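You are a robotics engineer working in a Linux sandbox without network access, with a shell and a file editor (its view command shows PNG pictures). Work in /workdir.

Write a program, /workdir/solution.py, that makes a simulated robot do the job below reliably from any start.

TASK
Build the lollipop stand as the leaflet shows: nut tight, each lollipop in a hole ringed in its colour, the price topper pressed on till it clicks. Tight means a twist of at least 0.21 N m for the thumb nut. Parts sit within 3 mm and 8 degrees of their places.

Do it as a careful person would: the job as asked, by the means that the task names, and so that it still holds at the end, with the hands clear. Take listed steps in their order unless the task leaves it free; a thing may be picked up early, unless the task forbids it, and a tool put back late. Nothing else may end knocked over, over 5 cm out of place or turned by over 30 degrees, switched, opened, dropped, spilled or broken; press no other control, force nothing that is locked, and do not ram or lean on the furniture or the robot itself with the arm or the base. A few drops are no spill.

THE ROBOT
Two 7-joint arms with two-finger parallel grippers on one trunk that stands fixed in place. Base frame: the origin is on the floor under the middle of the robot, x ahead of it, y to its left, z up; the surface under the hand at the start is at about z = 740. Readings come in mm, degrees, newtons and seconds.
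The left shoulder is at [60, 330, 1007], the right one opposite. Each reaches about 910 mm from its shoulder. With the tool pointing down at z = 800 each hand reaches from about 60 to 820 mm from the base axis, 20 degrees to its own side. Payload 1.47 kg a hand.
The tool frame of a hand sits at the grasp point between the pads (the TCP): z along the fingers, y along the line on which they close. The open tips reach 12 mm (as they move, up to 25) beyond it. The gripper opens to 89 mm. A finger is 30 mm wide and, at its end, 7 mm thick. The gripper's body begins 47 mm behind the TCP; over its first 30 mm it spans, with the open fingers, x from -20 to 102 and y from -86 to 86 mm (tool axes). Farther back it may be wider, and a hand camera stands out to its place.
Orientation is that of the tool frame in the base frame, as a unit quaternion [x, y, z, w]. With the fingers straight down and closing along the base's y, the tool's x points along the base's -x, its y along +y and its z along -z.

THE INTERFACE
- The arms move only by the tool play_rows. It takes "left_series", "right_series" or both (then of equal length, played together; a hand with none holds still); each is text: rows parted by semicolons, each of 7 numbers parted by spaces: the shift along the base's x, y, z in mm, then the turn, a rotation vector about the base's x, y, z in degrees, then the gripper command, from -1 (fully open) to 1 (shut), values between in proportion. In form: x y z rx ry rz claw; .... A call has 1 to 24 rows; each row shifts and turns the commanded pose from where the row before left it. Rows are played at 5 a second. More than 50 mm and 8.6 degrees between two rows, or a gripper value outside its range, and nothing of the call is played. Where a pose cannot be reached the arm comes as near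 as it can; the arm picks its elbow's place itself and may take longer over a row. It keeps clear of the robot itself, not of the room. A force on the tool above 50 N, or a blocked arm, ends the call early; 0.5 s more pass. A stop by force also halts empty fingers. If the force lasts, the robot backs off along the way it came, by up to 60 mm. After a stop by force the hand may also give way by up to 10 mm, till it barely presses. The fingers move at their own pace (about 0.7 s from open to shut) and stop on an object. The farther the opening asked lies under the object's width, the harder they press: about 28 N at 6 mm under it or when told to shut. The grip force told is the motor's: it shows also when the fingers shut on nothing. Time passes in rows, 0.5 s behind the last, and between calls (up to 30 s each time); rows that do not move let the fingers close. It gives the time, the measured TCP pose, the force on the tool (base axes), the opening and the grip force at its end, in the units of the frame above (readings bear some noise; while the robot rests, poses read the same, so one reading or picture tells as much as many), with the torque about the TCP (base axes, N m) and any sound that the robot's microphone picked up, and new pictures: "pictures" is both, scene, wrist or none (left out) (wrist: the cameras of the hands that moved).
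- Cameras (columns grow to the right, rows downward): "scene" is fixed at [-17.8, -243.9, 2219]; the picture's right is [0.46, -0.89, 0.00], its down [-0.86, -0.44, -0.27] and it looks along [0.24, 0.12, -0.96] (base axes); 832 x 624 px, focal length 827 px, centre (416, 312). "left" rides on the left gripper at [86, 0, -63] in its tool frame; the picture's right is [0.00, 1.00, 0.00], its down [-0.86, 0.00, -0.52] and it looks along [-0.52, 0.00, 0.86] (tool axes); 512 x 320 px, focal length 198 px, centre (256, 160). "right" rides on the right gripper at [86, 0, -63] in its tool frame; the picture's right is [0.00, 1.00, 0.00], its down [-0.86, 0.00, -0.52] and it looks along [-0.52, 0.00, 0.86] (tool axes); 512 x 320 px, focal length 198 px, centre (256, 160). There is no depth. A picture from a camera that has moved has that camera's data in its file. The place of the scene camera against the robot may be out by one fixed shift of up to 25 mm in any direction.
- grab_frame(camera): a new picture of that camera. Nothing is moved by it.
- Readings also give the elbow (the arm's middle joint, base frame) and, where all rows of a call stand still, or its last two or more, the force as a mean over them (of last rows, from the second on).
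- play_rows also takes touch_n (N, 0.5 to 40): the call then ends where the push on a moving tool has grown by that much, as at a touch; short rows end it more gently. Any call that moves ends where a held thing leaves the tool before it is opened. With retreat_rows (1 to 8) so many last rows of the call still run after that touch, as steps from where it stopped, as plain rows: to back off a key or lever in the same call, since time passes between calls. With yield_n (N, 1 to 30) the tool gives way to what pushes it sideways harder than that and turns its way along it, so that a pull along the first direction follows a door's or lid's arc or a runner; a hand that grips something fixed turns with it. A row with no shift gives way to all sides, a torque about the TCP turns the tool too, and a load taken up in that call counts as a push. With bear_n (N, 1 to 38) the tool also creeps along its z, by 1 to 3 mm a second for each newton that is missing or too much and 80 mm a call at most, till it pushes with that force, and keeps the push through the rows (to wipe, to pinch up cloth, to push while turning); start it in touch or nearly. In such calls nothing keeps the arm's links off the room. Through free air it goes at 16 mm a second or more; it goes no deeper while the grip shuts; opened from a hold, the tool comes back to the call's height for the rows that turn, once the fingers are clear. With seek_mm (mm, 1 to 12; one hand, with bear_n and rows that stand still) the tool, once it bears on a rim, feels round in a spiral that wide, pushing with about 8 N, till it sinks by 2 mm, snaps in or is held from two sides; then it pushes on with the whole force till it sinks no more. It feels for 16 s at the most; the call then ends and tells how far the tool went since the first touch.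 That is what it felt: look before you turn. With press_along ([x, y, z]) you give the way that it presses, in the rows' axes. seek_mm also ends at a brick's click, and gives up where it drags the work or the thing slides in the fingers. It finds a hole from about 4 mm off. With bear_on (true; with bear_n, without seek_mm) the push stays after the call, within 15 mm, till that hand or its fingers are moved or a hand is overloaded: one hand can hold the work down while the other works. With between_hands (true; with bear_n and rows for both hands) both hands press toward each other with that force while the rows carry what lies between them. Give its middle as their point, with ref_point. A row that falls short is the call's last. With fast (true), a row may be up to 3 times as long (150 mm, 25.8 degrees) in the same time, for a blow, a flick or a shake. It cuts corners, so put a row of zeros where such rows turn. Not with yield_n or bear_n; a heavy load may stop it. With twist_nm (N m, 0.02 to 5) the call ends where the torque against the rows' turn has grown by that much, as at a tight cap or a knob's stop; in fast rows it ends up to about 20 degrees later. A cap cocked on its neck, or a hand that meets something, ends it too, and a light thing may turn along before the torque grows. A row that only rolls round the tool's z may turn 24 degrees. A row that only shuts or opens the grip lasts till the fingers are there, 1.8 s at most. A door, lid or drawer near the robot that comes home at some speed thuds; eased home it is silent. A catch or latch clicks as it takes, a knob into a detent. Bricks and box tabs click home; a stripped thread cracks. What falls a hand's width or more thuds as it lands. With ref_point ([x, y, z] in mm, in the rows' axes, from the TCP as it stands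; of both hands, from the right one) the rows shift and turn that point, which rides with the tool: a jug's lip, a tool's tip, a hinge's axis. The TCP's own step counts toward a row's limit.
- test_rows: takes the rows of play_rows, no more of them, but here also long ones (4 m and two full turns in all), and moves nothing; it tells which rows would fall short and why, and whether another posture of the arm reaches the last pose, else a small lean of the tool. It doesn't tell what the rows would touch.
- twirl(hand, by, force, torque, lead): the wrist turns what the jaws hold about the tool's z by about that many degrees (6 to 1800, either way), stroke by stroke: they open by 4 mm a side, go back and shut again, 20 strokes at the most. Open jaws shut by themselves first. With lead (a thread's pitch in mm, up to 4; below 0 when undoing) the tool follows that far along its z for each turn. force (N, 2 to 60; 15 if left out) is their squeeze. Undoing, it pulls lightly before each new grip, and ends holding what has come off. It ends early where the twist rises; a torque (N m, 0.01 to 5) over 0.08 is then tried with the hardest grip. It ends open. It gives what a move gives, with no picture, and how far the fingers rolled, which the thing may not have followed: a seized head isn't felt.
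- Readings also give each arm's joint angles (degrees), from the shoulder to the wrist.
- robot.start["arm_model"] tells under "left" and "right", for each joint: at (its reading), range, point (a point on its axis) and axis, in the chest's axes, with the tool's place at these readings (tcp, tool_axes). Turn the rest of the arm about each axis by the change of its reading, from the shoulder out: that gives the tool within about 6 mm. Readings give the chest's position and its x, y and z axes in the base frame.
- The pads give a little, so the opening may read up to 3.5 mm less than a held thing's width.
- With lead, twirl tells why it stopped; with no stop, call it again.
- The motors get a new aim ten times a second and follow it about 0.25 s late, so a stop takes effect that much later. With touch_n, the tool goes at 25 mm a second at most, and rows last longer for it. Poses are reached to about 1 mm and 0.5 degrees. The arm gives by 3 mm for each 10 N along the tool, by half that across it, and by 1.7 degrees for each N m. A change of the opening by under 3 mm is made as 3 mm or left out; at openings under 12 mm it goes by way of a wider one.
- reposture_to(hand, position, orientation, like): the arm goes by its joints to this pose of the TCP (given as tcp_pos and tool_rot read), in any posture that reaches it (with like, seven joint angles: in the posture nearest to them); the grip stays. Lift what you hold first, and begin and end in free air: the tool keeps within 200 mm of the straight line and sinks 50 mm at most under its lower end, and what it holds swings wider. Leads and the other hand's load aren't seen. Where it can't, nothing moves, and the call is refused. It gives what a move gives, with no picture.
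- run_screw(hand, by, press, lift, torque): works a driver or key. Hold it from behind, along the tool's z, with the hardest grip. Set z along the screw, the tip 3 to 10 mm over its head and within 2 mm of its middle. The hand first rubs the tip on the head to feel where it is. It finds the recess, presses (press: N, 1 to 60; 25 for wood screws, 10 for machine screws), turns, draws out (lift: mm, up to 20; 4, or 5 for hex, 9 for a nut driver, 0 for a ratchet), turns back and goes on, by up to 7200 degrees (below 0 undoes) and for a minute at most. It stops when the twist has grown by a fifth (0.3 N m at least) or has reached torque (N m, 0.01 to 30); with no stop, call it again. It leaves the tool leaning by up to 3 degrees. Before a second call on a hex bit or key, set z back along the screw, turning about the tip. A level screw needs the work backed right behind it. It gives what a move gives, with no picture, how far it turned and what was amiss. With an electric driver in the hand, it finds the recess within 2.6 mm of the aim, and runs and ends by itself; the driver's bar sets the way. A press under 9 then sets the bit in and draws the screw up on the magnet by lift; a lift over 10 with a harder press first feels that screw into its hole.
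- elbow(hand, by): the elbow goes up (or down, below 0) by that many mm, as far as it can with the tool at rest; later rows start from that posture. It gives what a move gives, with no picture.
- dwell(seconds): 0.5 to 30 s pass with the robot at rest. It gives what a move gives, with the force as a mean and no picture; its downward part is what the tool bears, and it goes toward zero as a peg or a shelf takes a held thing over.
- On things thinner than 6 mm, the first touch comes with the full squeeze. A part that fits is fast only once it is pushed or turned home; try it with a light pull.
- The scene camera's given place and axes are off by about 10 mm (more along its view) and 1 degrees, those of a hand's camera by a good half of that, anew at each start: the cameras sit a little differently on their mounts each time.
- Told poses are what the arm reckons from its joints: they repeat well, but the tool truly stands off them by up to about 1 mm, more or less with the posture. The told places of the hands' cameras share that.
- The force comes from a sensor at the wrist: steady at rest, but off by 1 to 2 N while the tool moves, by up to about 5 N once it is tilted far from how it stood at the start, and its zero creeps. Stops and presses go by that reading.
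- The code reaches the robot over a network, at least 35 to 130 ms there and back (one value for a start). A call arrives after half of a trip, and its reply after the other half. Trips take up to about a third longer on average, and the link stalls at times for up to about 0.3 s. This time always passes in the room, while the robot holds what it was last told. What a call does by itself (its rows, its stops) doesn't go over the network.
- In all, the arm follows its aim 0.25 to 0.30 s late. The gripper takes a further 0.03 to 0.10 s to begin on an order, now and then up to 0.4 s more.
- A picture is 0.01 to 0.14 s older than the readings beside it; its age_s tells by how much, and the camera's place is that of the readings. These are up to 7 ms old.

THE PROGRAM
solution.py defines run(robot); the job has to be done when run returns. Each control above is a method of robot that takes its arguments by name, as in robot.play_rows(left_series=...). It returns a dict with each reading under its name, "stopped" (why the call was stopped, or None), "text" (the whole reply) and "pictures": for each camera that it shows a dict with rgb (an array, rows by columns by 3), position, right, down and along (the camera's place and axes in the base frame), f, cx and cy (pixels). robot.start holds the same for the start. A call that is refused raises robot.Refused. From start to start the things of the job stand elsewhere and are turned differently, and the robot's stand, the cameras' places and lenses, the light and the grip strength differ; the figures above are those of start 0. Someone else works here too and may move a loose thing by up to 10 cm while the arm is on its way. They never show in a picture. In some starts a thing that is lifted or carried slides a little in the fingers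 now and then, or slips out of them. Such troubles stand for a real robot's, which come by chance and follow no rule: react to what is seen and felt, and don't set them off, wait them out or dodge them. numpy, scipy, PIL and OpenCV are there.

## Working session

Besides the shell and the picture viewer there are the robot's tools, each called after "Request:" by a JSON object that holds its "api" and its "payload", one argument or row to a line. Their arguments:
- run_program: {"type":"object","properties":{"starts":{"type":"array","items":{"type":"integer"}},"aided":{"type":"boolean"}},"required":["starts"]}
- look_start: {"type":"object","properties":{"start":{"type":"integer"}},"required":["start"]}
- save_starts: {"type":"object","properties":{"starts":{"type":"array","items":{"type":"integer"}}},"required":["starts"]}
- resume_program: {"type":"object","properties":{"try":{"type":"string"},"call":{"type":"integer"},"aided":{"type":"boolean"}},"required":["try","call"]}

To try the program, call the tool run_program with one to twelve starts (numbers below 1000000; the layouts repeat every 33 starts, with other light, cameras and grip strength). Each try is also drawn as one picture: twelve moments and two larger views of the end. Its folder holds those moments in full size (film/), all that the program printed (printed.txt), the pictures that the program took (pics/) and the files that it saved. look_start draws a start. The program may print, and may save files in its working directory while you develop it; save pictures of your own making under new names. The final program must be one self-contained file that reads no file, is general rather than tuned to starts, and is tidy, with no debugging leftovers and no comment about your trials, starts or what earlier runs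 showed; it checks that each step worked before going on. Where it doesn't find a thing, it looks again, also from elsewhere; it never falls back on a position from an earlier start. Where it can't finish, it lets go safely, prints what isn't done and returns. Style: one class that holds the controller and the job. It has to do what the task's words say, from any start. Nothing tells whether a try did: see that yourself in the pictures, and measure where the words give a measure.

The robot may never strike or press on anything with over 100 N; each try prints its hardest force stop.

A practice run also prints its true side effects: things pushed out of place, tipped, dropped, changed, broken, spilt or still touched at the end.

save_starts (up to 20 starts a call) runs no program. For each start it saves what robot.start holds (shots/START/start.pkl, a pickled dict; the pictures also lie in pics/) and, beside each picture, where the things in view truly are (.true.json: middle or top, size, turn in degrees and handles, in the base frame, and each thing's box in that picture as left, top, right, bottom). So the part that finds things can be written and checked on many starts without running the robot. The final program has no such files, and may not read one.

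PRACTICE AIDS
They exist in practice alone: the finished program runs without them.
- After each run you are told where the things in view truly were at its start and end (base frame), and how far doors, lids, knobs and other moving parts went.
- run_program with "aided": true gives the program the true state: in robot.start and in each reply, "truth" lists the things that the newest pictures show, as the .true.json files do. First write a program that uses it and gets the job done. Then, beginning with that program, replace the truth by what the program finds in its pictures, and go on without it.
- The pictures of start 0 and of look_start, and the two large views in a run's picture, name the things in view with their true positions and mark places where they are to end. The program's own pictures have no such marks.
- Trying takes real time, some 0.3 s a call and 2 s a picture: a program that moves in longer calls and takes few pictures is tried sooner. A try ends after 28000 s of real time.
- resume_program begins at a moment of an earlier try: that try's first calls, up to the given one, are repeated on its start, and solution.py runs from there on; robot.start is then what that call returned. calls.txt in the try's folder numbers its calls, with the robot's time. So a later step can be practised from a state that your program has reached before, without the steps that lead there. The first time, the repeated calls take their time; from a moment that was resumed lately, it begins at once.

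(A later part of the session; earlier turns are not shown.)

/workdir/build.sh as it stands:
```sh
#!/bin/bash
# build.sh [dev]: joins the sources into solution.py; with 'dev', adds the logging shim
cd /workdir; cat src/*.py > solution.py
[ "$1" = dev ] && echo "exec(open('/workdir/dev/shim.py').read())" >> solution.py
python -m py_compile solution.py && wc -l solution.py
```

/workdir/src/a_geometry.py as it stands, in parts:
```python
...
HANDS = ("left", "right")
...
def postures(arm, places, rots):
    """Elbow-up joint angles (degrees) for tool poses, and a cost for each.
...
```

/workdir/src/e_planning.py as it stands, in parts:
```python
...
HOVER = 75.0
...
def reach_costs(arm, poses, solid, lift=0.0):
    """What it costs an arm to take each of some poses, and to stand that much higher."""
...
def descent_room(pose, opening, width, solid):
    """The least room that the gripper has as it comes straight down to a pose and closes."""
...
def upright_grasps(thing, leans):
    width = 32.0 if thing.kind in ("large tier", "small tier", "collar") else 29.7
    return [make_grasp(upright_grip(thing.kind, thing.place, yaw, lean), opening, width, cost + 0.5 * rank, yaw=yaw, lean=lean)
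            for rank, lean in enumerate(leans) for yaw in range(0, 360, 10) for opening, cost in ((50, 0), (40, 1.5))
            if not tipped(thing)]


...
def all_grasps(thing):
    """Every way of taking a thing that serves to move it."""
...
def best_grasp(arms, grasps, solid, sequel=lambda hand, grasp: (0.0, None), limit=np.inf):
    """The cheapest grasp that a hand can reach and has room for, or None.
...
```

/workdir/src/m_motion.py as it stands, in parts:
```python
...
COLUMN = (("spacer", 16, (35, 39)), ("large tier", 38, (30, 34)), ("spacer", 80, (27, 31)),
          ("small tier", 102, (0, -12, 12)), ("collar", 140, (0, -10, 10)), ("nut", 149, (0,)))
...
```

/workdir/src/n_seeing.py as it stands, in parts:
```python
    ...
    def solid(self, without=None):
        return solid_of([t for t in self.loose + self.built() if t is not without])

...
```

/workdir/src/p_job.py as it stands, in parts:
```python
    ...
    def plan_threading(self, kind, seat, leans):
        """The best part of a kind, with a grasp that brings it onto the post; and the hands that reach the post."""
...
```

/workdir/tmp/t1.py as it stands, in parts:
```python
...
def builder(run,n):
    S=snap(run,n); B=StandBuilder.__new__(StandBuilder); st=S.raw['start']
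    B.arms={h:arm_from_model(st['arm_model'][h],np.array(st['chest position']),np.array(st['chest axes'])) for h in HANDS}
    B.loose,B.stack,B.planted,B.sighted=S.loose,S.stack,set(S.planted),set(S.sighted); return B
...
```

```bash
cd /workdir && cat src/o_handling.py; cat tmp/t1.py; cat tmp/t2.py; cat tmp/t5.py; cat dev/shim.py; cat dev/resume.txt
```

```text
    # -------------------------------------------------------------- handling

    def holding(self, hand):
        return self.opening(hand) > self.held[hand].width - 3

    def check_load(self, hand):
        held = self.held[hand]
        if held is not None and not self.holding(hand):
            self.held[hand] = None
            raise Setback(f"the {held.kind} has slipped out of the {hand} hand")

    def pinch(self, hand, width, **options):
        """Closes the fingers, and tells whether they have something of this width between them."""
        self.grip(hand, width - 10, **options)
        return width - 2.5 < self.opening(hand) < width + 2.5

    def approach(self, thing, grasp):
        """Brings a hand over a thing for a last look, and gives the thing as it shows; None if it lies otherwise than thought."""
        hand, hover = grasp.hand, raised(grasp.pose, HOVER)
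        self.park(OTHER[hand])
        self.gap[hand] = max(grasp.opening, 44 * (clearance(hover, 44, self.solid()) > 8))
        self.travel(hand, hover, grasp.pose, look=True)
        seen = refit(thing, [self.view(hand)])
        if seen is None or norm(seen.place - thing.place) > 8:
            seen = self.look_closer(hand, thing)
            if seen is None:
                raise Setback(f"the {thing.kind} is not where it was")
            if norm(seen.place - thing.place) > 4 or norm(seen.rot[:, 2] - thing.rot[:, 2]) > 0.1:
                return None
            self.loose = [thing if t is seen else t for t in self.loose]
            self.gap[hand] = grasp.opening
            self.travel(hand, hover, grasp.pose)
        if self.gap[hand] != grasp.opening:
            self.grip(hand, grasp.opening)
        return altered(seen, place=thing.place) if norm(seen.place - thing.place) < 2.5 else seen

    def pick(self, thing, grasp):
        """Takes a thing off the table, unless it turns out to lie otherwise. Tells whether it did."""
        hand, seen = grasp.hand, self.approach(thing, grasp)
        if seen is None:
            return False
        spin = turn(rotvec(seen.rot @ thing.rot.T) * UP) if thing.kind in LYING else np.eye(3)
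        pose = (seen.place - thing.place) * vec(1, 1, 0) + thing.place + spin @ (grasp.pose[0] - thing.place), spin @ grasp.pose[1]
        if descent_room(pose, grasp.opening, grasp.width, self.solid(thing)) < 0.1:
            pose = grasp.pose
        self.move(hand, raised(pose, 32))
        self.shift(hand, (pose[0] - self.pose(hand)[0]) * vec(0.7, 0.7, 0) + (pose[0][2] - self.aim[hand][0][2]) * UP, step=5, touch_n=5)
        if self.pose(hand)[0][2] > pose[0][2] + 3:
            raise self.mishap(hand, pose, f"the fingers met something on their way to the {thing.kind}")
        if not self.pinch(hand, grasp.width):
            raise self.mishap(hand, pose, f"the fingers did not close on the {thing.kind}")
        self.loose = [t for t in self.loose if t is not thing]
        self.take(hand, seen, grasp.width)
        self.lift(hand)
        return True

    def take(self, hand, thing, width):
        """Notes how a thing sits between the fingers that have just closed on it, which centre it and line up its stem."""
        place, rot = compose(inverse(self.pose(hand)), pose_of(thing))
        if abs(rot[1, 2]) < 0.65:
            place = place * vec(1, 0, 1)
            if thing.kind == "topper" or width < HEAD:
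                rot = swing(rot[:, 2], unit(rot[:, 2] * vec(1, 0, 1))) @ rot
        self.held[hand] = altered(thing, place=place, rot=rot, width=width, views=[])

    def lift(self, hand):
        """Lifts what a hand has taken, drawing it out first if it lies under the stand's rim."""
        body, axis = solid_of([self.carried(hand)]), self.stack[0].place
        under = 98 - (norm(body[:, :2] - axis[:2]) - body[:, 3]).min()
        if len(self.stack) > 2 and under > 0 and body[:, 2].min() < TABLE + 30:
            self.shift(hand, 4 * UP)
            self.shift(hand, under * unit((self.aim[hand][0] - axis) * vec(1, 1, 0)), step=10)
        self.shift(hand, 12 * UP, step=6)
        self.shift(hand, (HOVER - 12) * UP, step=25)
        self.check_load(hand)

    def release(self, hand, gap):
        self.held[hand] = None
        self.grip(hand, gap)

    def lay_down(self, hand, users=()):
        """Lays what a hand holds on a free part of the table that the users' hands reach well."""
        held = self.held[hand]
        gap = min(held.width + 18, 50)
        solid = np.r_[self.solid(), solid_of(self.vacated)]
        pose = free_spot(self.arms, hand, users or [hand], held, self.pose(hand), gap, solid, self.stack[0].place)
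        if pose is None:
            raise Setback(f"there is no room to lay the {held.kind} down")
        self.travel(hand, raised(pose, HOVER), pose)
        self.move(hand, raised(pose, 14), step=25)
        self.move(hand, raised(pose, -6), step=3, touch_n=2.5)
        self.check_load(hand)
        self.loose.append(at_rest(self.carried(hand)))
        self.release(hand, gap)
        self.shift(hand, HOVER * UP, step=25)

    def relocate(self, thing, users):
        """Moves a thing to where it is easier to take; if no hand gets at it, moves a neighbour that is in the way."""
        near = [t for t in self.loose if t.kind not in FIXTURES and distance(t, thing) < 50]
        for leeway, other in product((0, 1.2), sorted(near, key=lambda t: (t is not thing, distance(t, thing)))):
            grasp = best_grasp(self.arms, all_grasps(other), self.solid(other) - vec(0, 0, 0, leeway))
            if grasp is not None:
                if self.pick(other, grasp):
                    self.vacated.append(other)
                    self.lay_down(grasp.hand, users)
                return
        raise Setback(f"no hand can take the {thing.kind}")

    def hand_over(self, giver, lean, taking):
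        """Passes a lollipop or the topper to the other hand, which takes it by its upper end."""
        taker, held = OTHER[giver], self.held[giver]
        giving = meeting(self.arms, giver, held, taking, self.solid())
        if giving is None:
            raise Setback("the hands find no place to meet")
        self.travel(giver, giving)
        width, opening, standoff = (SIGN_WIDTH, 30, 60) if held.kind == "topper" else (2 * HEAD, 45, 45)
        self.gap[taker] = opening
        expected = pose_of(self.carried(giver))
        self.travel(taker, backed(compose(expected, taking), standoff), compose(expected, taking))
        self.play({h: [self.aim[h]] for h in HANDS}, look=True)
        self.check_load(giver)
        slack = vec(3, 3, 5, 3, 3, 5) if held.kind == "topper" else vec(3, 3, 5, 0.02, 0.02, 0.02)
        seen = fit([altered(held, place=0 * UP, rot=np.eye(3), slack=slack,
                            views=[in_frame(self.view(h), *expected) for h in HANDS])], (10, 6, 3, 2))
        if seen.support < 0.3:
            raise Setback(f"the {held.kind} does not sit in the {giver} hand as it should")
        pose = compose(compose(expected, pose_of(seen)), taking)
        self.move(taker, backed(pose, standoff - 10))
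        self.shift(taker, pose[0] - self.pose(taker)[0], step=5, touch_n=4)
        if norm(self.pose(taker)[0] - pose[0]) > 4 or not self.pinch(taker, width):
            self.grip(taker, opening)
            self.move(taker, backed(self.aim[taker], standoff))
            raise Setback(f"the {taker} hand did not get hold of the {held.kind}")
        self.held[taker] = altered(put(held, axial_grip(held.kind, lean)), width=width)
        self.release(giver, held.width + 22)
        self.move(giver, backed(self.aim[giver], 60), step=20)
        self.check_load(taker)
        self.park(giver)
exec(open('/workdir/dev/lab.py').read())
exec(''.join(open(f).read() for f in sorted(glob.glob('/workdir/src/[m-z]_*.py'))))
def builder(run,n):
    S=snap(run,n); B=StandBuilder.__new__(StandBuilder); st=S.raw['start']
    B.arms={h:arm_from_model(st['arm_model'][h],np.array(st['chest position']),np.array(st['chest axes'])) for h in HANDS}
    B.loose,B.stack,B.planted,B.sighted=S.loose,S.stack,set(S.planted),set(S.sighted); return B
def sviews(run,n):
    R=[r for r in recs(run) if n<r['n']<=n+6]; return [rview(run,r['n'],r['hand']) for r in R]
import json
def plain_view(f):
    p=json.load(open(f.replace('.png','.json'))); p['rgb']=cv2.imread(f)[...,::-1]; hand=f[:-4].split('_')[-1]
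    C=np.array([p['right'],p['down'],p['along']]).T; L=np.array([[0,1,0],[-.857,0,-.515],[-.515,0,.857]]).T
    R=Rotation.from_matrix(C@L.T).as_matrix()
    return make_view(p,hand,(np.array(p['position'])-R@CAMERA,R),88.8,np.zeros(6))
def plain_builder(run):
    B=StandBuilder.__new__(StandBuilder); B.balance={}; B.mounts={h:np.zeros(6) for h in HANDS}
    V=[plain_view(f) for f in sorted(glob.glob(run_dir(run)+'/pics/0*_[lr]*.png'))[2:14]]; B.calibrate(V); return B
def plain_views(B,run,ns):
    V=[plain_view(f) for n in ns for f in sorted(glob.glob(run_dir(run)+'/pics/%03d_[lr]*.png'%n))]
    for v in V: mount_view(v,B.mounts[v.hand]); find_tones(v,B.balance[v.hand])
    return V
exec(open('/workdir/tmp/t1.py').read())
for run,n in (('025_start53',247),('025_start53',362),('025_start50',643),('025_start52',96),('025_start49',567)):
    V=sviews(run,n)
    for off in (vec(0,0,0),vec(70,-60,0)):
        B=builder(run,n); p=B.stack[0].place.copy()
        for t in B.stack: t.place=t.place+off
        y0=[azimuth(t.rot[:,0]) for t in B.gauges()]
        B.find_stand(V,WHOLE_TABLE)
        if len(B.stack)>6: B.count_planted(V)
        print(run,n,len(V),B.stack[0].place-p,np.array([azimuth(t.rot[:,0]) for t in B.gauges()])-y0,len(B.planted))
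    t0=time.time(); L=detect(V,[k for k in SEARCH if k!='foot'],WHOLE_TABLE,B.built())
    print('  ',time.time()-t0,[(t.kind,t.place.round(0).tolist(),round(t.support,2),tipped(t)) for t in L if t.kind in ('red','spacer','nut','collar')])
import sys,re,os
os.environ['OPENBLAS_NUM_THREADS']='1'
src=sys.argv[1]
exec(open('/workdir/tmp/t1.py').read().replace("exec(open('/workdir/dev/lab.py').read())","exec(open('/workdir/dev/lab.py').read().replace('/workdir/src/',src+'/'))").replace("'/workdir/src/[m-z]_*.py'","src+'/[m-z]_*.py'"))
cv2.setNumThreads(1)
runs={}
for f in sorted(glob.glob('/workdir/runs/0*/log.txt')):
    t=open(f).read()
    if t.startswith('# survey @0') and t.count('# plant')>=12: runs[int(f.split('start')[1].split('/')[0])%33]=f.split('/')[3]
out={}
for k,run in sorted(runs.items()):
    for what,kind,n in re.findall(r'\n# (plant|crown|thread) ?([a-z]*(?: tier)?).*@(\d+)',open(run_dir(run)+'/log.txt').read()):
        if what=='thread' and kind not in('nut','collar'): continue
        try: B=builder(run,int(n))
        except Exception as e: continue
        B.sighted=set(HANDS); t0=time.time()
        try:
            if what=='plant': g,t=B.plan_passing(kind,{h:B.standing(h).place for h in B.holes(kind)})
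            elif what=='crown': g,t=B.plan_passing('topper',{'stud':B.stack[0].place+STUD*UP})
            else: g,t,_=B.plan_threading(*[c for c in COLUMN if c[0]==kind][0])
        except Exception as e: print(run,n,repr(e)); continue
        m=None
        if g is not None and what!='thread':
            held=altered(put(t,compose(inverse(g.pose),pose_of(t))),width=g.width); taking=g.plan[-3]
            if taking is not None:
                p=meeting(B.arms,g.hand,held,taking,B.solid(t)); m=None if p is None else compose(p,pose_of(held))[0].round().tolist()
        out[run,int(n)]=(what,kind,None if g is None else (g.hand,round(g.cost,1)),m,time.time()-t0)
pickle.dump(out,open(sys.argv[2],'wb'))
# dev only: logs calls, records views and snapshots; resumes from /workdir/dev/resume.txt
import re as _re, pickle as _pk, time as _tm, traceback as _tb, os as _os, sys as _sys
np.set_printoptions(precision=1, suppress=True, linewidth=200)
_B = StandBuilder
def _slim(t):
    return None if t is None else {k: v for k, v in vars(t).items() if k in ('kind', 'place', 'rot', 'width', 'support', 'stick', 'tries', 'seen_by')}
def _fat(d):
    return None if d is None else altered(make_thing(d['kind'], d['place'], d['rot']), **{k: v for k, v in d.items() if k not in ('kind',)})
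class StandBuilder(_B):
    def __init__(s, robot):
        s.n = 0; s.lg = open('log.txt', 'w', buffering=1); s.vf = open('views.pkl', 'wb'); s.pic = {}; s.depth = 0
        snap = None
        if 'arm_model' not in robot.start or robot.start.get('t', 0) > 1:
            f = open('/workdir/dev/resume.txt').read().split()
            snap = _pk.load(open(f'/workdir/runs/{f[0]}/snap{int(f[1]):04d}.pkl', 'rb'))
            for k in ('arm_model', 'chest position', 'chest axes'): robot.start.setdefault(k, snap['start'][k])
        s.start0 = {k: robot.start[k] for k in ('arm_model', 'chest position', 'chest axes')}
        super().__init__(robot)
        if snap:
            s.n = snap['n']
            for k, v in snap['plain'].items(): setattr(s, k, v)
            s.sounds = ''
            s.loose = [_fat(t) for t in snap['loose']]; s.stack = [_fat(t) for t in snap['stack']]
            s.planted = set(snap['planted']); s.held = {k: _fat(t) for k, t in snap['held'].items()}
            s.references = []
            for d, vs in snap['references']:
                t = _fat(d); t.views = [_load_view(v, s) for v in vs]; s.references.append(t)
    def note(s, *a): print(*a, file=s.lg)
    def snap(s):
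        skip = ('robot', 'state', 'arms', 'loose', 'stack', 'planted', 'held', 'references', 'n', 'lg', 'vf', 'pic', 'start0', 'depth')
        _pk.dump(dict(n=s.n, start=s.start0, plain={k: v for k, v in vars(s).items() if k not in skip},
                      loose=[_slim(t) for t in s.loose], stack=[_slim(t) for t in s.stack], planted={k: _slim(s.standing(k)) for k in s.planted},
                      held={k: _slim(t) for k, t in s.held.items()},
                      references=[(_slim(t), [v.rec for v in t.views]) for t in s.references]), open(f'snap{s.n:04d}.pkl', 'wb'))
    def call(s, control, **o):
        try: r = super().call(control, **o)
        except Setback as e:
            s.note('REFUSED', control, str(e)[:300], {k: str(v)[:200] for k, v in o.items()}); raise
        s.n += 1
        if control == 'test_rows':
            if 'fall short' in r['text']: s.note('  %4d test' % s.n, r['text'][:200])
            return r
        for h in (r.get('pictures') or {}): s.pic[h] = s.n
        hs = [h for h in HANDS if h + '_series' in o or o.get('hand') == h]
        extra = [l for l in r['text'].split('\n') if not l.startswith(('left_', 'right_', 'chest', 't:', 'left joints', 'right joints', 'pictures'))]
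        opt = ' '.join(f'{k}={v}' for k, v in o.items() if not k.endswith('_series') and k not in ('pictures', 'hand', 'position', 'orientation', 'like'))
        rows = max([o[k].count(';') + 1 for k in o if k.endswith('_series')] + [0])
        s.note('  %4d %6.1f' % (s.n, r.get('t', 0)), '' if control == 'play_rows' else control, f'r{rows}', opt, '[pic]' if r.get('pictures') else '',
               *[f"{h[0]} {s.state[h + '_tcp_pos']} g{s.opening(h)} F{s.state[h + '_ft_force']}{(' M' + str(s.state[h + '_moment'])) if len(o) > 2 else ''} J{np.round(s.state[h + '_joint angles']).astype(int).tolist()} e{s.state[h + '_elbow'][2]:.0f}".replace(', ', ',') for h in hs],
               _re.sub('the force on the tool changed[^|]*', 'TOUCH', ' | '.join(extra))[:400] if extra else '')
        return r
    def view(s, hand):
        v = super().view(hand); p = s.state['pictures'][hand]
        _os.makedirs('v', exist_ok=True); _f = _os.path.abspath(f'v/{s.pic.get(hand, s.n):03d}_{hand}.png')
        if not _os.path.exists(_f): cv2.imwrite(_f, v.rgb[..., ::-1])
        v.rec = dict(file=_f, n=s.pic.get(hand, s.n), hand=hand, tool=v.tool, gap=s.opening(hand), mount=s.mounts[hand].copy(),
                     balance=s.balance.get(hand), held=_slim(s.held[hand]), pic={k: p[k] for k in ('position', 'right', 'down', 'along', 'f', 'cx', 'cy')})
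        _pk.dump(v.rec, s.vf); s.vf.flush()
        return v
def _load_view(rec, s):
    v = make_view(dict(rec['pic'], rgb=cv2.imread(rec['file'].replace('/pics/','/v/'))[..., ::-1]), rec['hand'], rec['tool'], rec['gap'], s.mounts[rec['hand']])
    find_tones(v, s.balance[rec['hand']]); v.rec = rec
    return v
def _brief(a):
    if isinstance(a, SimpleNamespace):
        if hasattr(a, 'kind'): return f'{a.kind}{a.place}' + (f' az{azimuth(a.rot[:, 2]):.0f} el{np.degrees(np.arcsin(a.rot[2, 2])):.0f}' if a.kind in LYING else f' yaw{azimuth(a.rot[:, 0]):.1f}') + f' s{a.support:.2f}'
        if hasattr(a, 'opening'): return f'grasp({getattr(a, "hand", "")} {a.pose[0]} lean{split_rotation(a.pose[1])[0]} yaw{split_rotation(a.pose[1])[1]:.0f} o{a.opening} w{a.width} c{a.cost:.1f})'
    if isinstance(a, tuple) and len(a) == 2 and np.shape(a[1]) == (3, 3): return f'pose({a[0]} lean{split_rotation(a[1])[0]} yaw{split_rotation(a[1])[1]:.0f})'
    if isinstance(a, (list, tuple)): return '(' + ','.join(_brief(x) for x in a[:5]) + ')' if not (a and hasattr(a[0], 'rgb')) else f'{len(a)}views'
    if callable(a) or isinstance(a, dict): return '.'
    return str(np.round(a, 1)) if isinstance(a, (float, np.ndarray)) else str(a)
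def _trace(name, top=False, after=None):
    f = getattr(StandBuilder, name, None)
    if f is None: return
    def g(s, *a, **k):
        if top and not any(s.held.values()): s.snap()
        s.note('#' * (1 + s.depth), name, *[_brief(x) for x in a], f'@{s.n}'); s.depth += 1; t0 = _tm.process_time()
        try: r = f(s, *a, **k)
        except Setback as e:
            if not getattr(e, 'told', 0): s.note('!! SETBACK', e); e.told = 1; print(f'[{s.n} {name}]', end=' ')
            raise
        finally: s.depth -= 1
        if after: s.note('   =>', name, after(s, r, *a), 'cpu%.1f' % (_tm.process_time() - t0))
        return r
    setattr(StandBuilder, name, g)
for _n in ('thread', 'plant', 'crown', 'free_hands'): _trace(_n, True)
for _n in ('pick', 'hand_over', 'relocate', 'lay_down', 'lower', 'screw', 'tighten'): _trace(_n, after=lambda s, r, *a: [_brief(t) for t in s.held.values() if t is not None])
_trace('survey', True, lambda s, r: f'missing {s.missing()} planted {len(s.planted)} mounts {s.mounts}\n      ' + '\n      '.join(_brief(t) + f' st{t.stick:.2f}' for t in s.stack[:1] + s.loose))
_trace('sight_stand', after=lambda s, r, h: f'{_brief(s.stack[0])} {_brief(s.gauges())} {s.mounts[h]}')
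_trace('look_closer', after=lambda s, r, *a: _brief(r))
_trace('find_socket', after=lambda s, r, h, *a: f'{s.held[h].place}')
_trace('check_stand', after=lambda s, r, *a: _brief(s.gauges()[-1]))
_trace('aim_stick', after=lambda s, r, h, *a: f'hole {a[0]} tip {s.held[h].place + STICK * s.held[h].rot[:, 2]} head {s.held[h].place}')
if _os.path.exists('/workdir/dev/patch.py'): exec(open('/workdir/dev/patch.py').read())
def run(robot):
    b = StandBuilder(robot)
    try: b.build()
    except Exception: print(_tb.format_exc()[-900:]); b.note(_tb.format_exc())
    b.snap(); print('calls', b.n, 't', b.state['t'], 'cpu %.0f' % _tm.process_time(), 'stack', len(b.stack), 'planted', len(b.planted), 'tight', b.tight)
025_start52 96
```

```bash
cd /workdir && cat src/e_planning.py
```

```text
# ---------------------------------------------------------------- planning

HOVER = 75.0
HUB = 18.0
SIGN_WIDTH = 4.5
STANDING_LEANS = (0, -10, -20)


def compose(pose, local):
    return pose[0] + pose[1] @ local[0], pose[1] @ local[1]


def inverse(pose):
    return -pose[0] @ pose[1], pose[1].T


def pose_of(thing):
    return thing.place, thing.rot


def put(thing, pose):
    return altered(thing, place=pose[0], rot=pose[1])


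def raised(pose, height):
    return pose[0] + height * UP, pose[1]


def backed(pose, distance):
    return pose[0] - distance * pose[1][:, 2], pose[1]


def clearance(pose, gap, solid):
    """How far the gripper keeps from a solid, up to 30 mm."""
    local = (solid[:, :3] - pose[0]) @ pose[1]
    near = np.all((local > vec(-95, -120, -295)) & (local < vec(150, 120, 65)), 1)
    low, high = gripper_boxes(gap).transpose(1, 0, 2)
    outside = np.maximum(np.maximum(low - local[near, None], local[near, None] - high), 0)
    return np.min(norm(outside) - solid[near, 3:], initial=30.0)


def arm_clearance(arm, joints, solid):
    """How far the forearm and the wrist keep from a solid, for each row of joint angles."""
    place, rot, points, axes = forward(arm, np.radians(joints))
    tall = solid[solid[:, 2] > TABLE + 90]
    if not len(tall):
        return np.full(len(joints), np.inf)
    elbow, wrist, wrist_axis = points[:, 3], points[:, 5], axes[:, 5]
    bones = [np.linspace(elbow, wrist + side * wrist_axis, 12) for side in (-45, 0, 45)]
    bones.append(np.linspace(wrist, place - 200 * rot[:, :, 2], 4))
    away, nearest = cKDTree(tall[:, :3]).query(np.concatenate(bones))
    return (away - tall[nearest, 3]).min(0) - 52


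def gripper_corners(gap):
    return np.concatenate([box_corners(low, high) for low, high in gripper_boxes(gap)])


def gripper_solid(pose, gap):
    points = [np.stack(np.meshgrid(*(np.linspace(a, b, int((b - a) / 12) + 2) for a, b in zip(low, high))), -1).reshape(-1, 3)
              for low, high in gripper_boxes(gap)]
    return placed(beads(np.concatenate(points)), *pose)


def above(pose, gaps, floor):
    """The pose, raised as far as it takes to keep the gripper over a floor at these openings."""
    lowest = pose[0][2] + min((gripper_corners(gap) @ pose[1][2]).min() for gap in gaps)
    return raised(pose, max(floor - lowest, 0.0))


def tightness(room, wanted=8.0, least=1.5):
    """The cost of having only so much room."""
    return np.where(room < least, np.inf, 6 * (np.maximum(wanted - room, 0) / wanted) ** 2)


def reach_costs(arm, poses, solid, lift=0.0):
    """What it costs an arm to take each of some poses, and to stand that much higher."""
    places, rots = (np.array(part) for part in zip(*poses))
    joints, costs = postures(arm, places, rots)
    able = np.flatnonzero(np.isfinite(costs))
    if len(able):
        costs[able] += tightness(arm_clearance(arm, joints[able], solid), 30, 5)
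        if lift:
            costs[able] = np.maximum(costs[able], postures(arm, places[able] + lift * UP, rots[able])[1])
    return costs


def descent_room(pose, opening, width, solid):
    """The least room that the gripper has as it comes straight down to a pose and closes."""
    solid = solid[norm(solid[:, :2] - pose[0][:2]) < 300]
    room = min(clearance(pose, gap, solid) for gap in (opening, (opening + width) / 2, width))
    for height in (8, 18, 30, 50, 75, 110, 150):
        if room > 0 and pose[0][2] + height < solid[:, 2].max(initial=0) + 60:
            room = min(room, clearance(raised(pose, height), opening, solid))
    return room


def make_grasp(pose, opening, width, cost, **more):
    return SimpleNamespace(pose=pose, opening=opening, width=width, cost=cost, **more)


def upright_grip(kind, place, yaw, lean):
    """The tool's pose round an upright part whose origin is at a place."""
    rot = tool_axes(yaw, lean)
    floor = place[2] + HUB * (kind in RINGS) + 2
    pad = vec(max(lean / 3, -8) if lean <= 0 else 1, 0, 24)
    return above((vec(place[0], place[1], floor - 20) - rot @ pad, rot), [30], floor)


def upright_grasps(thing, leans):
    width = 32.0 if thing.kind in ("large tier", "small tier", "collar") else 29.7
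    return [make_grasp(upright_grip(thing.kind, thing.place, yaw, lean), opening, width, cost + 0.5 * rank, yaw=yaw, lean=lean)
            for rank, lean in enumerate(leans) for yaw in range(0, 360, 10) for opening, cost in ((50, 0), (40, 1.5))
            if not tipped(thing)]


def crosswise_poses(thing, along, depth, gaps):
    """Tool poses, each with a cost, that close across a lying thing's axis at a point along it."""
    way = thing.rot[:, 2]
    for yaw in azimuth(way) + vec(0, 180):
        for lean in (0, 12, -12, 24, -24, 36, -36):
            for roll in (0, 8, -8, 16, -16):
                rot = turn(roll * way) @ tool_axes(yaw, lean)
                pose = above((thing.place + along * way - (25 - depth) * rot[:, 2], rot), gaps, TABLE + 1.5)
                yield pose, (np.degrees(np.arcsin(way @ rot[:, 2])) / 22) ** 2 + (lean / 30) ** 2 + (roll / 10) ** 2


def stick_grasps(thing):
    grasps, own = [], placed(thing.solid[:4], *pose_of(thing))
    stick = thing.place + np.arange(25, STICK)[:, None] * thing.rot[:, 2]
    for along, dear in ((43, 0.0), (53, 0.6), (63, 1.5)):
        for opening, depth, narrow in ((26, 14, 0.0), (16, 9, 2.0)):
            for pose, cost in crosswise_poses(thing, along, depth, (opening, 4)):
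                local = (stick - pose[0]) @ pose[1]
                bite = np.sum((np.abs(local[:, 0]) < 14) & (local[:, 2] < 23))
                if bite >= 10 and np.abs(local[int(along) - 25, 1]) < opening / 2 - 4.5 and clearance(pose, 4, own) > 0.5:
                    grasps.append(make_grasp(pose, opening, 4.0, cost + dear + narrow + (28 - bite) / 8))
    return grasps


def head_grasps(thing):
    grasps = []
    for yaw in azimuth(thing.rot[:, 2]) + np.array([0, 15, -15, 30, -30])[:, None] + vec(0, 180):
        for side in yaw:
            for lean in (0, 15, -15, 30, -30, 45, -45):
                for roll in (0, 15, -15, 28, -28):
                    rot = tool_axes(side, lean) @ turn(roll * EX)
                    pose = above((thing.place - 15 * rot[:, 2], rot), (38, 25), TABLE + 1.5)
                    x, y, z = (thing.place - pose[0]) @ rot
                    if z < 21 and abs(x) < 9 and abs(y) < 3:
                        grasps.append(make_grasp(pose, 38, 2 * HEAD, 2 + (lean / 30) ** 2 + (roll / 15) ** 2))
    return grasps


def socket_grasps(thing):
    sign = placed(thing.solid[thing.solid[:, 2] > 40], *pose_of(thing))
    return [make_grasp(pose, opening, 25.0, cost + narrow) for opening, narrow in ((44, 0.0), (35, 1.5))
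            for pose, cost in crosswise_poses(thing, 7, 11, (opening, 25))
            if ((thing.place + 7 * thing.rot[:, 2] - pose[0]) @ pose[1])[2] < 21 and clearance(pose, 25, sign) > 4]


def stem_grasps(thing):
    ends = placed(thing.solid[thing.solid[:, 3] < 4], *pose_of(thing))
    return [make_grasp(pose, 22, 8.0, cost + 3) for along in (29, 33) for depth in (6, 3)
            for pose, cost in crosswise_poses(thing, along, depth, (22, 8))
            if ((thing.place + along * thing.rot[:, 2] - pose[0]) @ pose[1])[2] < 23
            and min(clearance(pose, gap, ends) for gap in (22, 8)) > 1]


def sign_grasps(thing):
    """Grasps from above on the sign of a topper that stands."""
    return [make_grasp(compose(pose_of(thing), taking), 30, SIGN_WIDTH, 0.0, lean=lean)
            for lean in STANDING_LEANS for taking in taking_poses(thing.kind, None, lean)]


def rim_grasps(thing):
    """Grasps across a part that lies on its rim; the more they lean, the nearer to upright they can set it."""
    radius, height = SLEEVES[thing.kind]
    return [make_grasp(pose, 2 * radius + 14, 2 * radius, 4 * pose[1][2, 2] ** 4)
            for pose, _ in crosswise_poses(thing, height / 2, 8, (2 * radius + 14, 2 * radius)) if abs(pose[1][2, 1]) < 0.01]


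def lengthwise_grasps(thing):
    """Grasps that need no room beside a lying thing: they close along its head or socket, one finger over its stem."""
    way, level = thing.rot[:, 2], heading(azimuth(thing.rot[:, 2]))
    if thing.kind == "topper":
        middle, width, opening, least, slopes, skews = 7, 14.0, 26, -7, [np.degrees(np.arcsin(way[2]))], [0]
    else:
        middle, width, opening, least, slopes, skews = 0, 2 * HEAD, 33, -3.8, (20, 14, 7, 0), (0, 15, -15, 35, -35)
    centre, grasps = thing.place + middle * way, []
    stem = placed(thing.solid[thing.solid[:, 3] > 0][1:], *pose_of(thing))
    for slope, skew, side, lean in product(slopes, skews, (90, -90), (0, 12, -12, 24, -24)):
        rot = turn(slope * np.cross(level, UP)) @ tool_axes(azimuth(way) + side + skew, lean)
        for aside in (0, 7, -7):
            for bite in np.arange(4, least, -1.0):
                pose = centre - rot @ vec(aside, 0, tip_reach(width) - bite), rot
                if above(pose, [opening], TABLE + 1.5)[0][2] == pose[0][2] and clearance(pose, width, stem) > 0.4:
                    grasps.append(make_grasp(pose, opening, width, 5 + (4 - bite) / 2 + abs(lean) / 20 + abs(aside) / 10))
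                    break
    return grasps


def all_grasps(thing):
    """Every way of taking a thing that serves to move it."""
    if thing.kind in COLOURS:
        return stick_grasps(thing) + head_grasps(thing) + lengthwise_grasps(thing)
    if thing.kind == "topper":
        return sign_grasps(thing) if on_socket(thing) else socket_grasps(thing) + stem_grasps(thing) + lengthwise_grasps(thing)
    return rim_grasps(thing) if tipped(thing) else upright_grasps(thing, (0, -12, 15, -24, 30, -35, 42))


def best_grasp(arms, grasps, solid, sequel=lambda hand, grasp: (0.0, None), limit=np.inf):
    """The cheapest grasp that a hand can reach and has room for, or None.

    The sequel gives the cost of what follows a grasp, and the plan for it."""
    if not grasps:
        return None
    options = [(cost + grasp.cost, hand, grasp) for hand, arm in arms.items()
               for cost, grasp in zip(reach_costs(arm, [g.pose for g in grasps], solid, HOVER), grasps)]
    best = None
    for cost, hand, grasp in sorted(options, key=lambda option: option[0]):
        if cost >= limit:
            break
        later, plan = sequel(hand, grasp)
        if cost + later < limit:
            cost += later + tightness(descent_room(grasp.pose, grasp.opening, grasp.width, solid))
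            if cost < limit:
                best, limit = altered(grasp, hand=hand, cost=float(cost), plan=plan), cost
    return best


def delivery_costs(arm, poses, gap, solid, lift):
    """What it costs an arm to bring a thing down to each of some tool poses and to open there."""
    costs = reach_costs(arm, poses, solid, lift)
    for k in np.flatnonzero(np.isfinite(costs)):
        costs[k] += tightness(min(clearance(raised(poses[k], height), gap, solid) for height in (0, 25)))
    return costs


def blindness(poses, targets, solid):
    """The cost of how nearly the view from each tool pose's camera to its target is blocked."""
    eyes = np.array([place + rot @ CAMERA for place, rot in poses])
    rays = targets + np.arange(30, 150, 5.0)[:, None, None] * unit(eyes - targets)
    away, nearest = cKDTree(solid[:, :3]).query(rays)
    return tightness((away - solid[nearest, 3]).min(0), 18, 9)


def axial_grip(kind, lean):
    """A lollipop's or the topper's pose in the hand that sets it upright with this lean of the tool."""
    rot = turn(lean * EY)
    if kind == "topper":
        return 10 * UP + SIGN * rot[:, 2], rot @ turn(180 * EY)
    return 15 * UP, rot


def taking_poses(kind, giving, lean):
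    """The poses in which the second hand may take a thing from the first; all in the thing's frame."""
    if kind == "topper":
        turns = [np.eye(3), turn(180 * UP)]
    else:
        turns = [frame(UP, giving[1][:, 2])]
    return [compose((0 * UP, rot), inverse(axial_grip(kind, lean))) for rot in turns]


def passing_room(giving, opening, taking):
    """The room between two grippers that hold one thing, as the second comes on and the first opens."""
    first = gripper_solid(giving, opening)
    return min(clearance(backed(taking, distance), 45, first) for distance in (0, 30))


def meeting(arms, giver, held, taking, solid):
    """The giving hand's pose at which both arms meet most easily, low over a free part of the table."""
    taker, taking = OTHER[giver], compose(pose_of(held), taking)
    pair = frame(UP + taking[1][:, 2], UP - taking[1][:, 2])
    options = [(vec(x, y, z), skew) for x in (340, 400, 460, 520) for y in range(-250, 301, 50)
               for z in (860, 910, 970, 1040) for skew in (0, 25, -25)]
    rots = {skew: frame(-UP, heading(skew - 90 * SIDE[giver])) @ pair.T for skew in (0, 25, -25)}
    poses = [(middle - rots[skew] @ held.place, rots[skew]) for middle, skew in options]
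    costs = np.array([(z - 860) / 90 + ((x - 460) / 80) ** 2 + (y / 300) ** 2 + abs(skew) / 40 for (x, y, z), skew in options])
    costs += reach_costs(arms[giver], poses, solid) + reach_costs(arms[taker], [compose(p, taking) for p in poses], solid)
    tree, best, limit = cKDTree(solid[:, :3]), None, np.inf
    for k in np.argsort(costs):
        if costs[k] >= limit:
            break
        carried = solid_of([put(held, compose(poses[k], pose_of(held)))])[:, :3]
        tools = [poses[k], compose(poses[k], taking)]
        room = min(tree.query(carried)[0].min() - 20, *(clearance(tool, 45, solid) for tool in tools),
                   *(tool[0][2] + (gripper_corners(45) @ tool[1][2]).min() - TABLE for tool in tools),
                   *(tree.query(backed(tool, WRIST)[0])[0] - 125 for tool in tools))
        under = solid[norm(solid[:, :2] - options[k][0][:2]) < 70, 2].max(initial=TABLE) - TABLE
        cost = costs[k] + tightness(room, 30, 12) + min(under / 25, 3)
        if cost < limit:
            best, limit = poses[k], cost
    return best


def at_rest(thing):
    """A thing as it lies once it is let go on the bare table."""
    way = thing.rot[:, 2]
    if thing.kind in LYING and not on_socket(thing):
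        return put(thing, (vec(*thing.place[:2], TABLE + HEAD), swing(way, directions(azimuth(way), RESTING)[0]) @ thing.rot))
    return make_thing(thing.kind, vec(*solid_of([thing])[:, :2].mean(0), TABLE), swing(way, UP) @ thing.rot)


def setting_down(held, tool, gap):
    """The tool's height and axes at which what it holds comes nearest to rest on the table.

    A part comes to stand, and so does the topper if it is held by its sign."""
    if held.kind in LYING and held.width != SIGN_WIDTH:
        rots = [tool_axes(0, lean) for lean in sorted(range(-69, 46, 3), key=abs)] + [tool[1]]
    else:
        rots = [min((tool_axes(0, lean) for lean in range(-58, 43)), key=lambda rot: -abs(rot[2] @ held.rot[:, 2]))]
    load, options = solid_of([held]), []
    for rank, rot in enumerate(rots):
        heights = load[:, :3] @ rot[2]
        lowest = min((heights - load[:, 3]).min(), (gripper_corners(min(gap, held.width)) @ rot[2]).min() - 0.5)
        options.append((heights.mean() - lowest + 0.1 * rank, TABLE - lowest, rot))
    return min(options, key=lambda option: option[0])[1:]


def free_spot(arms, hand, users, held, tool, gap, solid, axis):
    """The tool's pose that lays a held thing on a free spot, away from the stand's axis and in the users' easy reach."""
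    height, rot = setting_down(held, tool, gap)
    body = placed(solid_of([held]), 0 * UP, rot)
    middle = (body[:, :3].min(0) + body[:, :3].max(0)) / 2 * vec(1, 1, 0)
    size = norm(body[:, :2] - middle[:2]).max()
    spots = grid_points(vec(330 + min(size, 70), -480), vec(700, 700), 20, height).reshape(-1, 3)
    costs = tightness(cKDTree(solid[:, :2]).query(spots[:, :2])[0] - size, 60, 10) + norm(spots - tool[0]) / 400
    costs += tightness(norm(spots[:, :2] - axis[:2]) - size - 92, 110, 30)
    for user in users:
        far = norm(spots[:, :2] - arms[user].points[0, :2])
        costs += (np.maximum(far - 560, 0) / 70) ** 2 + (np.maximum(330 - far, 0) / 60) ** 2 + 30 * (far > 690)
    best, limit = None, np.inf
    for k in np.argsort(costs)[:200]:
        if costs[k] < limit:
            poses = [(spots[k] - spin @ middle, spin @ rot) for spin in turn(np.arange(0, 360, 20.0)[:, None] * UP)]
            retaking = [(vec(*spots[k, :2], TABLE + 26), tool_axes(yaw)) for yaw in (0, 180)]
            total = costs[k] + delivery_costs(arms[hand], poses, gap, solid, HOVER)
            total += sum(min(reach_costs(arms[user], retaking, solid).min(), 20) for user in users)
            if total.min() < limit:
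                best, limit = poses[total.argmin()], total.min()
    return best


def viewpoints(arm, target, distance, count, solid):
    """Tool poses, in the order to take them, from which the hand's camera looks at a target from several sides."""
    options = [(yaw, lean) for lean in (0, -15, -30) for yaw in range(0, 360, 10)]
    poses = []
    for yaw, lean in options:
        rot = tool_axes(yaw, lean)
        aside = 25 * (-1) ** (yaw // 10)
        poses.append((target - rot @ (CAMERA + aside * EY + distance * vec(-0.52, 0, 0.86)), rot))
    yaws, leans = np.array(options).T
    costs = 3 * reach_costs(arm, poses, solid) - leans / 10
    for k in np.flatnonzero(np.isfinite(costs)):
        costs[k] += tightness(clearance(poses[k], FULL_GAP, solid), 25, 12)
    chosen = []
    while len(chosen) < count and np.isfinite(costs.min()):
        chosen.append(costs.argmin())
        apart_by = yaws - yaws[chosen[-1]]
        costs += 5 * np.exp(-(wrap(apart_by) / 45) ** 2) + 1.5 * np.exp(-(wrap(apart_by, 90) / 12) ** 2)
        costs[chosen[-1]] = np.inf
    return sorted((poses[k] for k in chosen), key=lambda pose: postures(arm, *pose)[0][0, 6])
```

```bash
cd /workdir && cat > tmp/t6.py <<'EOF'
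exec(open('/workdir/tmp/t1.py').read())
for run,n in (('025_start47',127),('028_start51',116)):
    B=builder(run,n); B.sighted=set(HANDS)
    g,t,able=B.plan_threading(*COLUMN[-1])
    print(run,n,'foot',B.stack[0].place,'nut',t.place,able,None if g is None else (g.hand,g.cost,g.yaw))
    gs=upright_grasps(t,(0,))
    for h in HANDS:
        pl,ro=(np.array(p) for p in zip(*[x.pose for x in gs]))
        j,c=postures(B.arms[h],pl,ro)
        print(h,'post',c[::2].round(1))
        print(h,'reach',reach_costs(B.arms[h],[x.pose for x in gs],B.solid(t),HOVER)[::2].round(1))
    print('room',np.array([descent_room(x.pose,x.opening,x.width,B.solid(t)) for x in gs[::2]]).round(0))
    g=best_grasp(B.arms,all_grasps(t),B.solid(t)); print('any',None if g is None else (g.hand,g.cost))
EOF
python tmp/t6.py; cat src/a_geometry.py
```

```text
025_start47 127 foot [487.96  81.25 740.  ] nut [ 253.43 -318.6   740.  ] ['left', 'right'] None
left post [inf inf inf inf inf inf inf inf inf inf inf inf inf inf inf inf inf inf inf inf inf inf inf inf inf inf inf inf inf inf inf inf inf inf inf inf]
left reach [inf inf inf inf inf inf inf inf inf inf inf inf inf inf inf inf inf inf inf inf inf inf inf inf inf inf inf inf inf inf inf inf inf inf inf inf]
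right post [inf inf inf inf inf inf inf inf inf inf inf inf inf inf inf inf inf inf inf inf inf inf inf inf inf inf inf inf inf inf inf inf inf inf inf inf]
right reach [inf inf inf inf inf inf inf inf inf inf inf inf inf inf inf inf inf inf inf inf inf inf inf inf inf inf inf inf inf inf inf inf inf inf inf inf]
room [30. 30. 30. 30. 30. 30. 30. 30. 30. 23. 19. 17. 18. 18. 18. 17. 19. 24. 30. 30. 30. 30. 30. 30. 30. 30. 30. 23. 19. 17. 18. 18. 18. 17. 19. 24.]
any ('right', 2.00465440837403)
028_start51 116 foot [546.19 236.24 739.99] nut [ 283.59 -267.79  740.  ] ['left'] ('left', 5.378879057590968, 70)
left post [5.6 5.4 5.4 5.4 5.4 5.4 5.4 5.4 5.4 5.4 5.4 5.4 5.4 5.4 5.4 5.4 5.4 5.4 5.4 5.4 5.4 5.4 5.5 6.  6.8 inf inf inf inf inf inf inf inf inf 6.9 6.1]
left reach [5.6 5.4 5.4 5.4 5.4 5.4 5.4 5.4 5.4 5.4 5.4 5.4 5.4 5.4 5.4 5.4 5.4 5.4 5.4 5.4 5.4 5.4 5.5 6.  6.8 inf inf inf inf inf inf inf inf inf 6.9 6.1]
right post [inf inf inf inf inf inf inf inf inf inf inf inf inf inf inf inf inf inf inf inf inf inf inf inf inf inf inf inf inf inf inf inf inf inf inf inf]
right reach [inf inf inf inf inf inf inf inf inf inf inf inf inf inf inf inf inf inf inf inf inf inf inf inf inf inf inf inf inf inf inf inf inf inf inf inf]
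room [15. 20. 23. 26. 28. 25. 22. 18. 13.  7.  2.  1.  3.  3.  2.  1.  3.  9. 15. 20. 23. 26. 28. 25. 22. 18. 13.  7.  2.  1.  3.  3.  2.  1.  3.  9.]
any ('right', 1.2635201363479331)
"""Builds the lollipop stand: threads the parts on the post, tightens the nut,
stands each lollipop in a hole of its colour and presses the price topper on.

Lengths are in mm and angles in degrees; places are in the robot's base frame.
"""
from itertools import product
from types import SimpleNamespace

import cv2
import numpy as np
from scipy.spatial import cKDTree
from scipy.spatial.transform import Rotation

HANDS = ("left", "right")
OTHER = {"left": "right", "right": "left"}
SIDE = {"left": 1.0, "right": -1.0}
EX, EY, UP = np.eye(3)
DOWN = np.diag([-1.0, 1.0, -1.0])
FULL_GAP = 88.8
WRIST = 247.0


# ---------------------------------------------------------------- geometry

def vec(*values):
    return np.array(values, float)


def norm(v):
    return np.linalg.norm(v, axis=-1)


def unit(v):
    v = np.asarray(v, float)
    return v / np.maximum(norm(v), 1e-9)[..., None]


def heading(angle):
    """The level unit vector(s) at this azimuth."""
    a = np.radians(angle)
    return np.stack([np.cos(a), np.sin(a), np.zeros_like(a)], -1)


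def azimuth(v):
    return np.degrees(np.arctan2(v[..., 1], v[..., 0]))


def wrap(angle, period=360.0):
    return (angle + period / 2) % period - period / 2


def turn(rotvec):
    return Rotation.from_rotvec(rotvec, degrees=True).as_matrix()


def rotvec(matrix):
    return Rotation.from_matrix(matrix).as_rotvec(degrees=True)


def swing(a, b):
    """The shortest rotation that takes direction a to direction b."""
    axis = np.cross(a, b)
    return turn(unit(axis) * np.degrees(np.arctan2(norm(axis), a @ b)))


def frame(z, x):
    """The axes with this z, and with an x as near as may be to the given one."""
    z = unit(z)
    y = unit(np.cross(z, x))
    return np.stack([np.cross(y, z), y, z], -1)


def across(axis):
    """Two unit vectors square to an axis and to each other."""
    return frame(axis, EX if abs(axis[0]) < 0.8 else EY).T[:2]


def tool_axes(yaw, lean=0.0):
    """The tool pointing down with its camera looking toward yaw; a lean above 0 lowers the camera."""
    return turn(yaw * UP) @ turn(-lean * EY) @ DOWN


# -------------------------------------------------------------- kinematics

def arm_from_model(model, chest, chest_axes):
    return SimpleNamespace(
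        mishaps=[],
        at=np.radians(model["at"]),
        points=np.array(model["point"]) @ chest_axes + chest,
        axes=unit(np.array(model["axis"]) @ chest_axes),
        tcp=np.array(model["tcp"]) @ chest_axes + chest,
        tool=Rotation.from_matrix((np.array(model["tool_axes"]) @ chest_axes).T).as_matrix())


def forward(arm, joints):
    """Tool places, tool axes, joint points and joint axes for rows of joint angles (radians)."""
    rot, shift = np.tile(np.eye(3), (len(joints), 1, 1)), np.zeros((len(joints), 3))
    points, axes = [], []
    for k, (point, axis) in enumerate(zip(arm.points, arm.axes)):
        points.append(rot @ point + shift)
        axes.append(rot @ axis)
        skew = np.cross(np.eye(3), axis)
        angle = (joints[:, k] - arm.at[k])[:, None, None]
        rot = rot @ (np.eye(3) + np.sin(angle) * skew + (1 - np.cos(angle)) * skew @ skew)
        shift = points[-1] - rot @ point
    return rot @ arm.tcp + shift, rot @ arm.tool, np.stack(points, 1), np.stack(axes, 1)


def nearer(arm, joints, places, rots, free=slice(7)):
    """Moves rows of joint angles (radians) by one least step toward tool poses; gives how far off they were."""
    place, rot, points, axes = forward(arm, joints)
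    error = np.hstack([(places - place) / 300, np.radians(rotvec(rots @ rot.transpose(0, 2, 1)))])
    jac = np.concatenate([np.cross(axes, place[:, None] - points) / 300, axes], 2)[:, free]
    step = np.linalg.solve(jac @ jac.transpose(0, 2, 1) + 2e-3 * np.eye(jac.shape[1]), jac @ error[..., None])[..., 0]
    joints[:, free] += step / np.maximum(1, np.abs(step).max(1) / 0.4)[:, None]
    return norm(error)


def tracked(arm, start, poses):
    """The joint angles (degrees) that an arm goes through as it follows some poses with the least motion."""
    joints, rows = np.radians([start]), []
    for place, rot in poses:
        for _ in range(2):
            nearer(arm, joints, place, rot)
        rows.append(np.degrees(joints[0]))
    return np.array(rows)


def postures(arm, places, rots):
    """Elbow-up joint angles (degrees) for tool poses, and a cost for each.

    The cost is inf out of reach, and raised near the poses at which the arm has had a mishap."""
    places, rots = np.reshape(places, (-1, 3)), np.reshape(rots, (-1, 3, 3))
    sense = np.sign(arm.axes[0, 2])
    bearing = azimuth(places - 200 * rots[:, :, 2] - arm.points[0])
    roll = wrap(bearing - azimuth(rots[:, :, 0] + np.cross(rots[:, :, 1], -UP)))
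    joints = np.tile(vec(0, 15, 0, 105, 0, 60, 0), (len(places), 1))
    joints[:, 0], joints[:, 6] = sense * bearing, sense * roll
    joints = np.radians(joints)
    for _ in range(24):
        error = nearer(arm, joints, places, rots, [0, 1, 3, 4, 5, 6])
        if error.max() < 1e-3:
            break
    joints = wrap(np.degrees(joints))
    elbow, twist, bend, roll = joints[:, 3], np.abs(joints[:, 4]), joints[:, 5], np.abs(joints[:, 6])
    other_arm = arm.points[0, :2] * vec(1, -1)
    apart_by = np.minimum(norm(places[:, :2] - other_arm), norm((places - WRIST * rots[:, :, 2])[:, :2] - other_arm))
    strain = np.stack([(roll - 100) / 25, (50 - elbow) / 25, (elbow - 155) / 15, (30 - bend) / 15,
                       (twist - 75) / 30, (bend - 130) / 20, (290 - apart_by) / 25], 1)
    cost = (np.maximum(strain, 0) ** 2).sum(1)
    for place, rot in arm.mishaps:
        cost += 6 * np.exp(-(norm(places - place) / 30) ** 2 - (norm(rotvec(rots @ rot.T)) / 22) ** 2)
    unfit = (error > 5e-3) | (roll > 135) | (elbow < 22) | (elbow > 174) | (bend < 10) | (twist > 125) | (apart_by < 230)
    return joints, np.where(unfit, np.inf, cost)


def split_rotation(rot):
    """A tool orientation as the lean of its z from straight down (a rotation vector) and its yaw."""
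    lean = swing(-UP, rot[:, 2])
    return rotvec(lean), azimuth(-(lean.T @ rot)[:, 0])
```

```bash
cd /workdir && python tmp/t2.py 2>&1 | cut -c1-400; ./build.sh
```

```text
025_start53 247 12 [0.22 0.27 0.  ] [-5.79 -0.2 ] 2
025_start53 247 12 [0.23 0.3  0.  ] [-5.79 -0.21] 2
   7.061390161514282 [('red', [245.0, -465.0, 753.0], np.float64(0.67), False), ('red', [697.0, -472.0, 752.0], np.float64(0.61), False)]
025_start53 362 12 [-0.11  0.14  0.  ] [-5.82 -0.1 ] 3
025_start53 362 12 [-0.11  0.13  0.  ] [-5.82 -0.09] 3
   7.24610161781311 [('red', [245.0, -465.0, 752.0], np.float64(0.67), False)]
025_start50 643 12 [0.3  0.07 0.  ] [-1.61  0.09] 12
025_start50 643 12 [0.3  0.07 0.  ] [-1.61  0.09] 12
   1.4951367378234863 []
025_start52 96 12 [-0.02 -0.16  0.  ] [0.   0.26] 0
025_start52 96 12 [-0.02 -0.16  0.  ] [0.   0.26] 0
   8.780635118484497 [('spacer', [466.0, 645.0, 755.0], np.float64(0.77), np.True_), ('nut', [353.0, 195.0, 740.0], np.float64(0.72), np.False_), ('collar', [405.0, 411.0, 740.0], np.float64(0.95), np.False_), ('red', [461.0, 74.0, 752.0], np.float64(0.73), False), ('red', [606.0, -92.0, 752.0], np.float64(0.74), False), ('red', [450.0, -44.0, 752.0], np.float64(0.71), False), ('red', [519.0, -272
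025_start49 567 12 [ 0.29 -0.25  0.  ] [-0.17  0.07] 12
025_start49 567 12 [ 0.29 -0.26  0.  ] [-0.17  0.06] 12
   3.2594165802001953 []
2184 solution.py
```

Request:
{"api": "run_program", "payload": {
  "starts": [67]
}}

```text
start 67: the program ran to its end; ended at 1343 s after 727 calls; force stops 0; side effects: none; picture: runs/031_start67/film.png
truly, at the start (base frame, mm): stand foot middle [470.0, 50.0, 828.0], turned -90.0 degrees; large tier middle [445.0, 305.0, 761.0], turned -91.0 degrees; small tier middle [411.0, 514.0, 759.0], turned -110.0 degrees; spacer middle [610.0, 329.0, 751.0], turned -5.0 degrees; spacer middle [610.0, 67.0, 751.0], turned -63.0 degrees; collar middle [539.0, 441.0, 744.0], turned 34.0 degrees; red lollipop middle [294.0, -199.0, 748.0], turned -110.0 degrees; red lollipop middle [629.0, -197.0, 748.0], turned 101.0 degrees; red lollipop middle [391.0, -223.0, 748.0], turned -125.0 degrees; red lollipop middle [583.0, -103.0, 748.0], turned -51.0 degrees; green lollipop middle [303.0, -252.0, 748.0], turned 108.0 degrees; green lollipop middle [455.0, -100.0, 748.0], turned -157.0 degrees; green lollipop middle [428.0, -388.0, 769.0], turned -17.0 degrees; green lollipop middle [334.0, -140.0, 748.0], turned -111.0 degrees; yellow lollipop middle [599.0, -460.0, 748.0], turned -46.0 degrees; yellow lollipop middle [615.0, -272.0, 748.0], turned 69.0 degrees
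truly, at the end (base frame, mm): stand foot middle [470.0, 50.0, 828.0], turned -90.0 degrees; large tier middle [470.0, 50.0, 799.0], turned -90.0 degrees; small tier middle [470.0, 50.0, 861.0], turned -90.0 degrees; collar middle [470.0, 50.0, 884.0], turned 36.0 degrees; red lollipop middle [393.0, 50.0, 829.0], turned -101.0 degrees; red lollipop middle [470.0, -26.0, 829.0], turned 0.0 degrees; red lollipop middle [470.0, 128.0, 829.0], turned 166.0 degrees; red lollipop middle [549.0, 47.0, 829.0], turned 86.0 degrees; green lollipop middle [416.0, -8.0, 829.0], turned -45.0 degrees; green lollipop middle [417.0, 105.0, 829.0], turned -135.0 degrees; green lollipop middle [527.0, 103.0, 829.0], turned 19.0 degrees; green lollipop middle [524.0, -4.0, 829.0], turned 45.0 degrees; yellow lollipop middle [441.0, 75.0, 893.0], turned 150.0 degrees; yellow lollipop middle [499.0, 19.0, 893.0], turned 149.0 degrees; yellow lollipop middle [499.0, 77.0, 893.0], turned 160.0 degrees; yellow lollipop middle [442.0, 23.0, 893.0], turned -45.0 degrees
Setback: the fingers did not close on the collar.
The stand is built.
```

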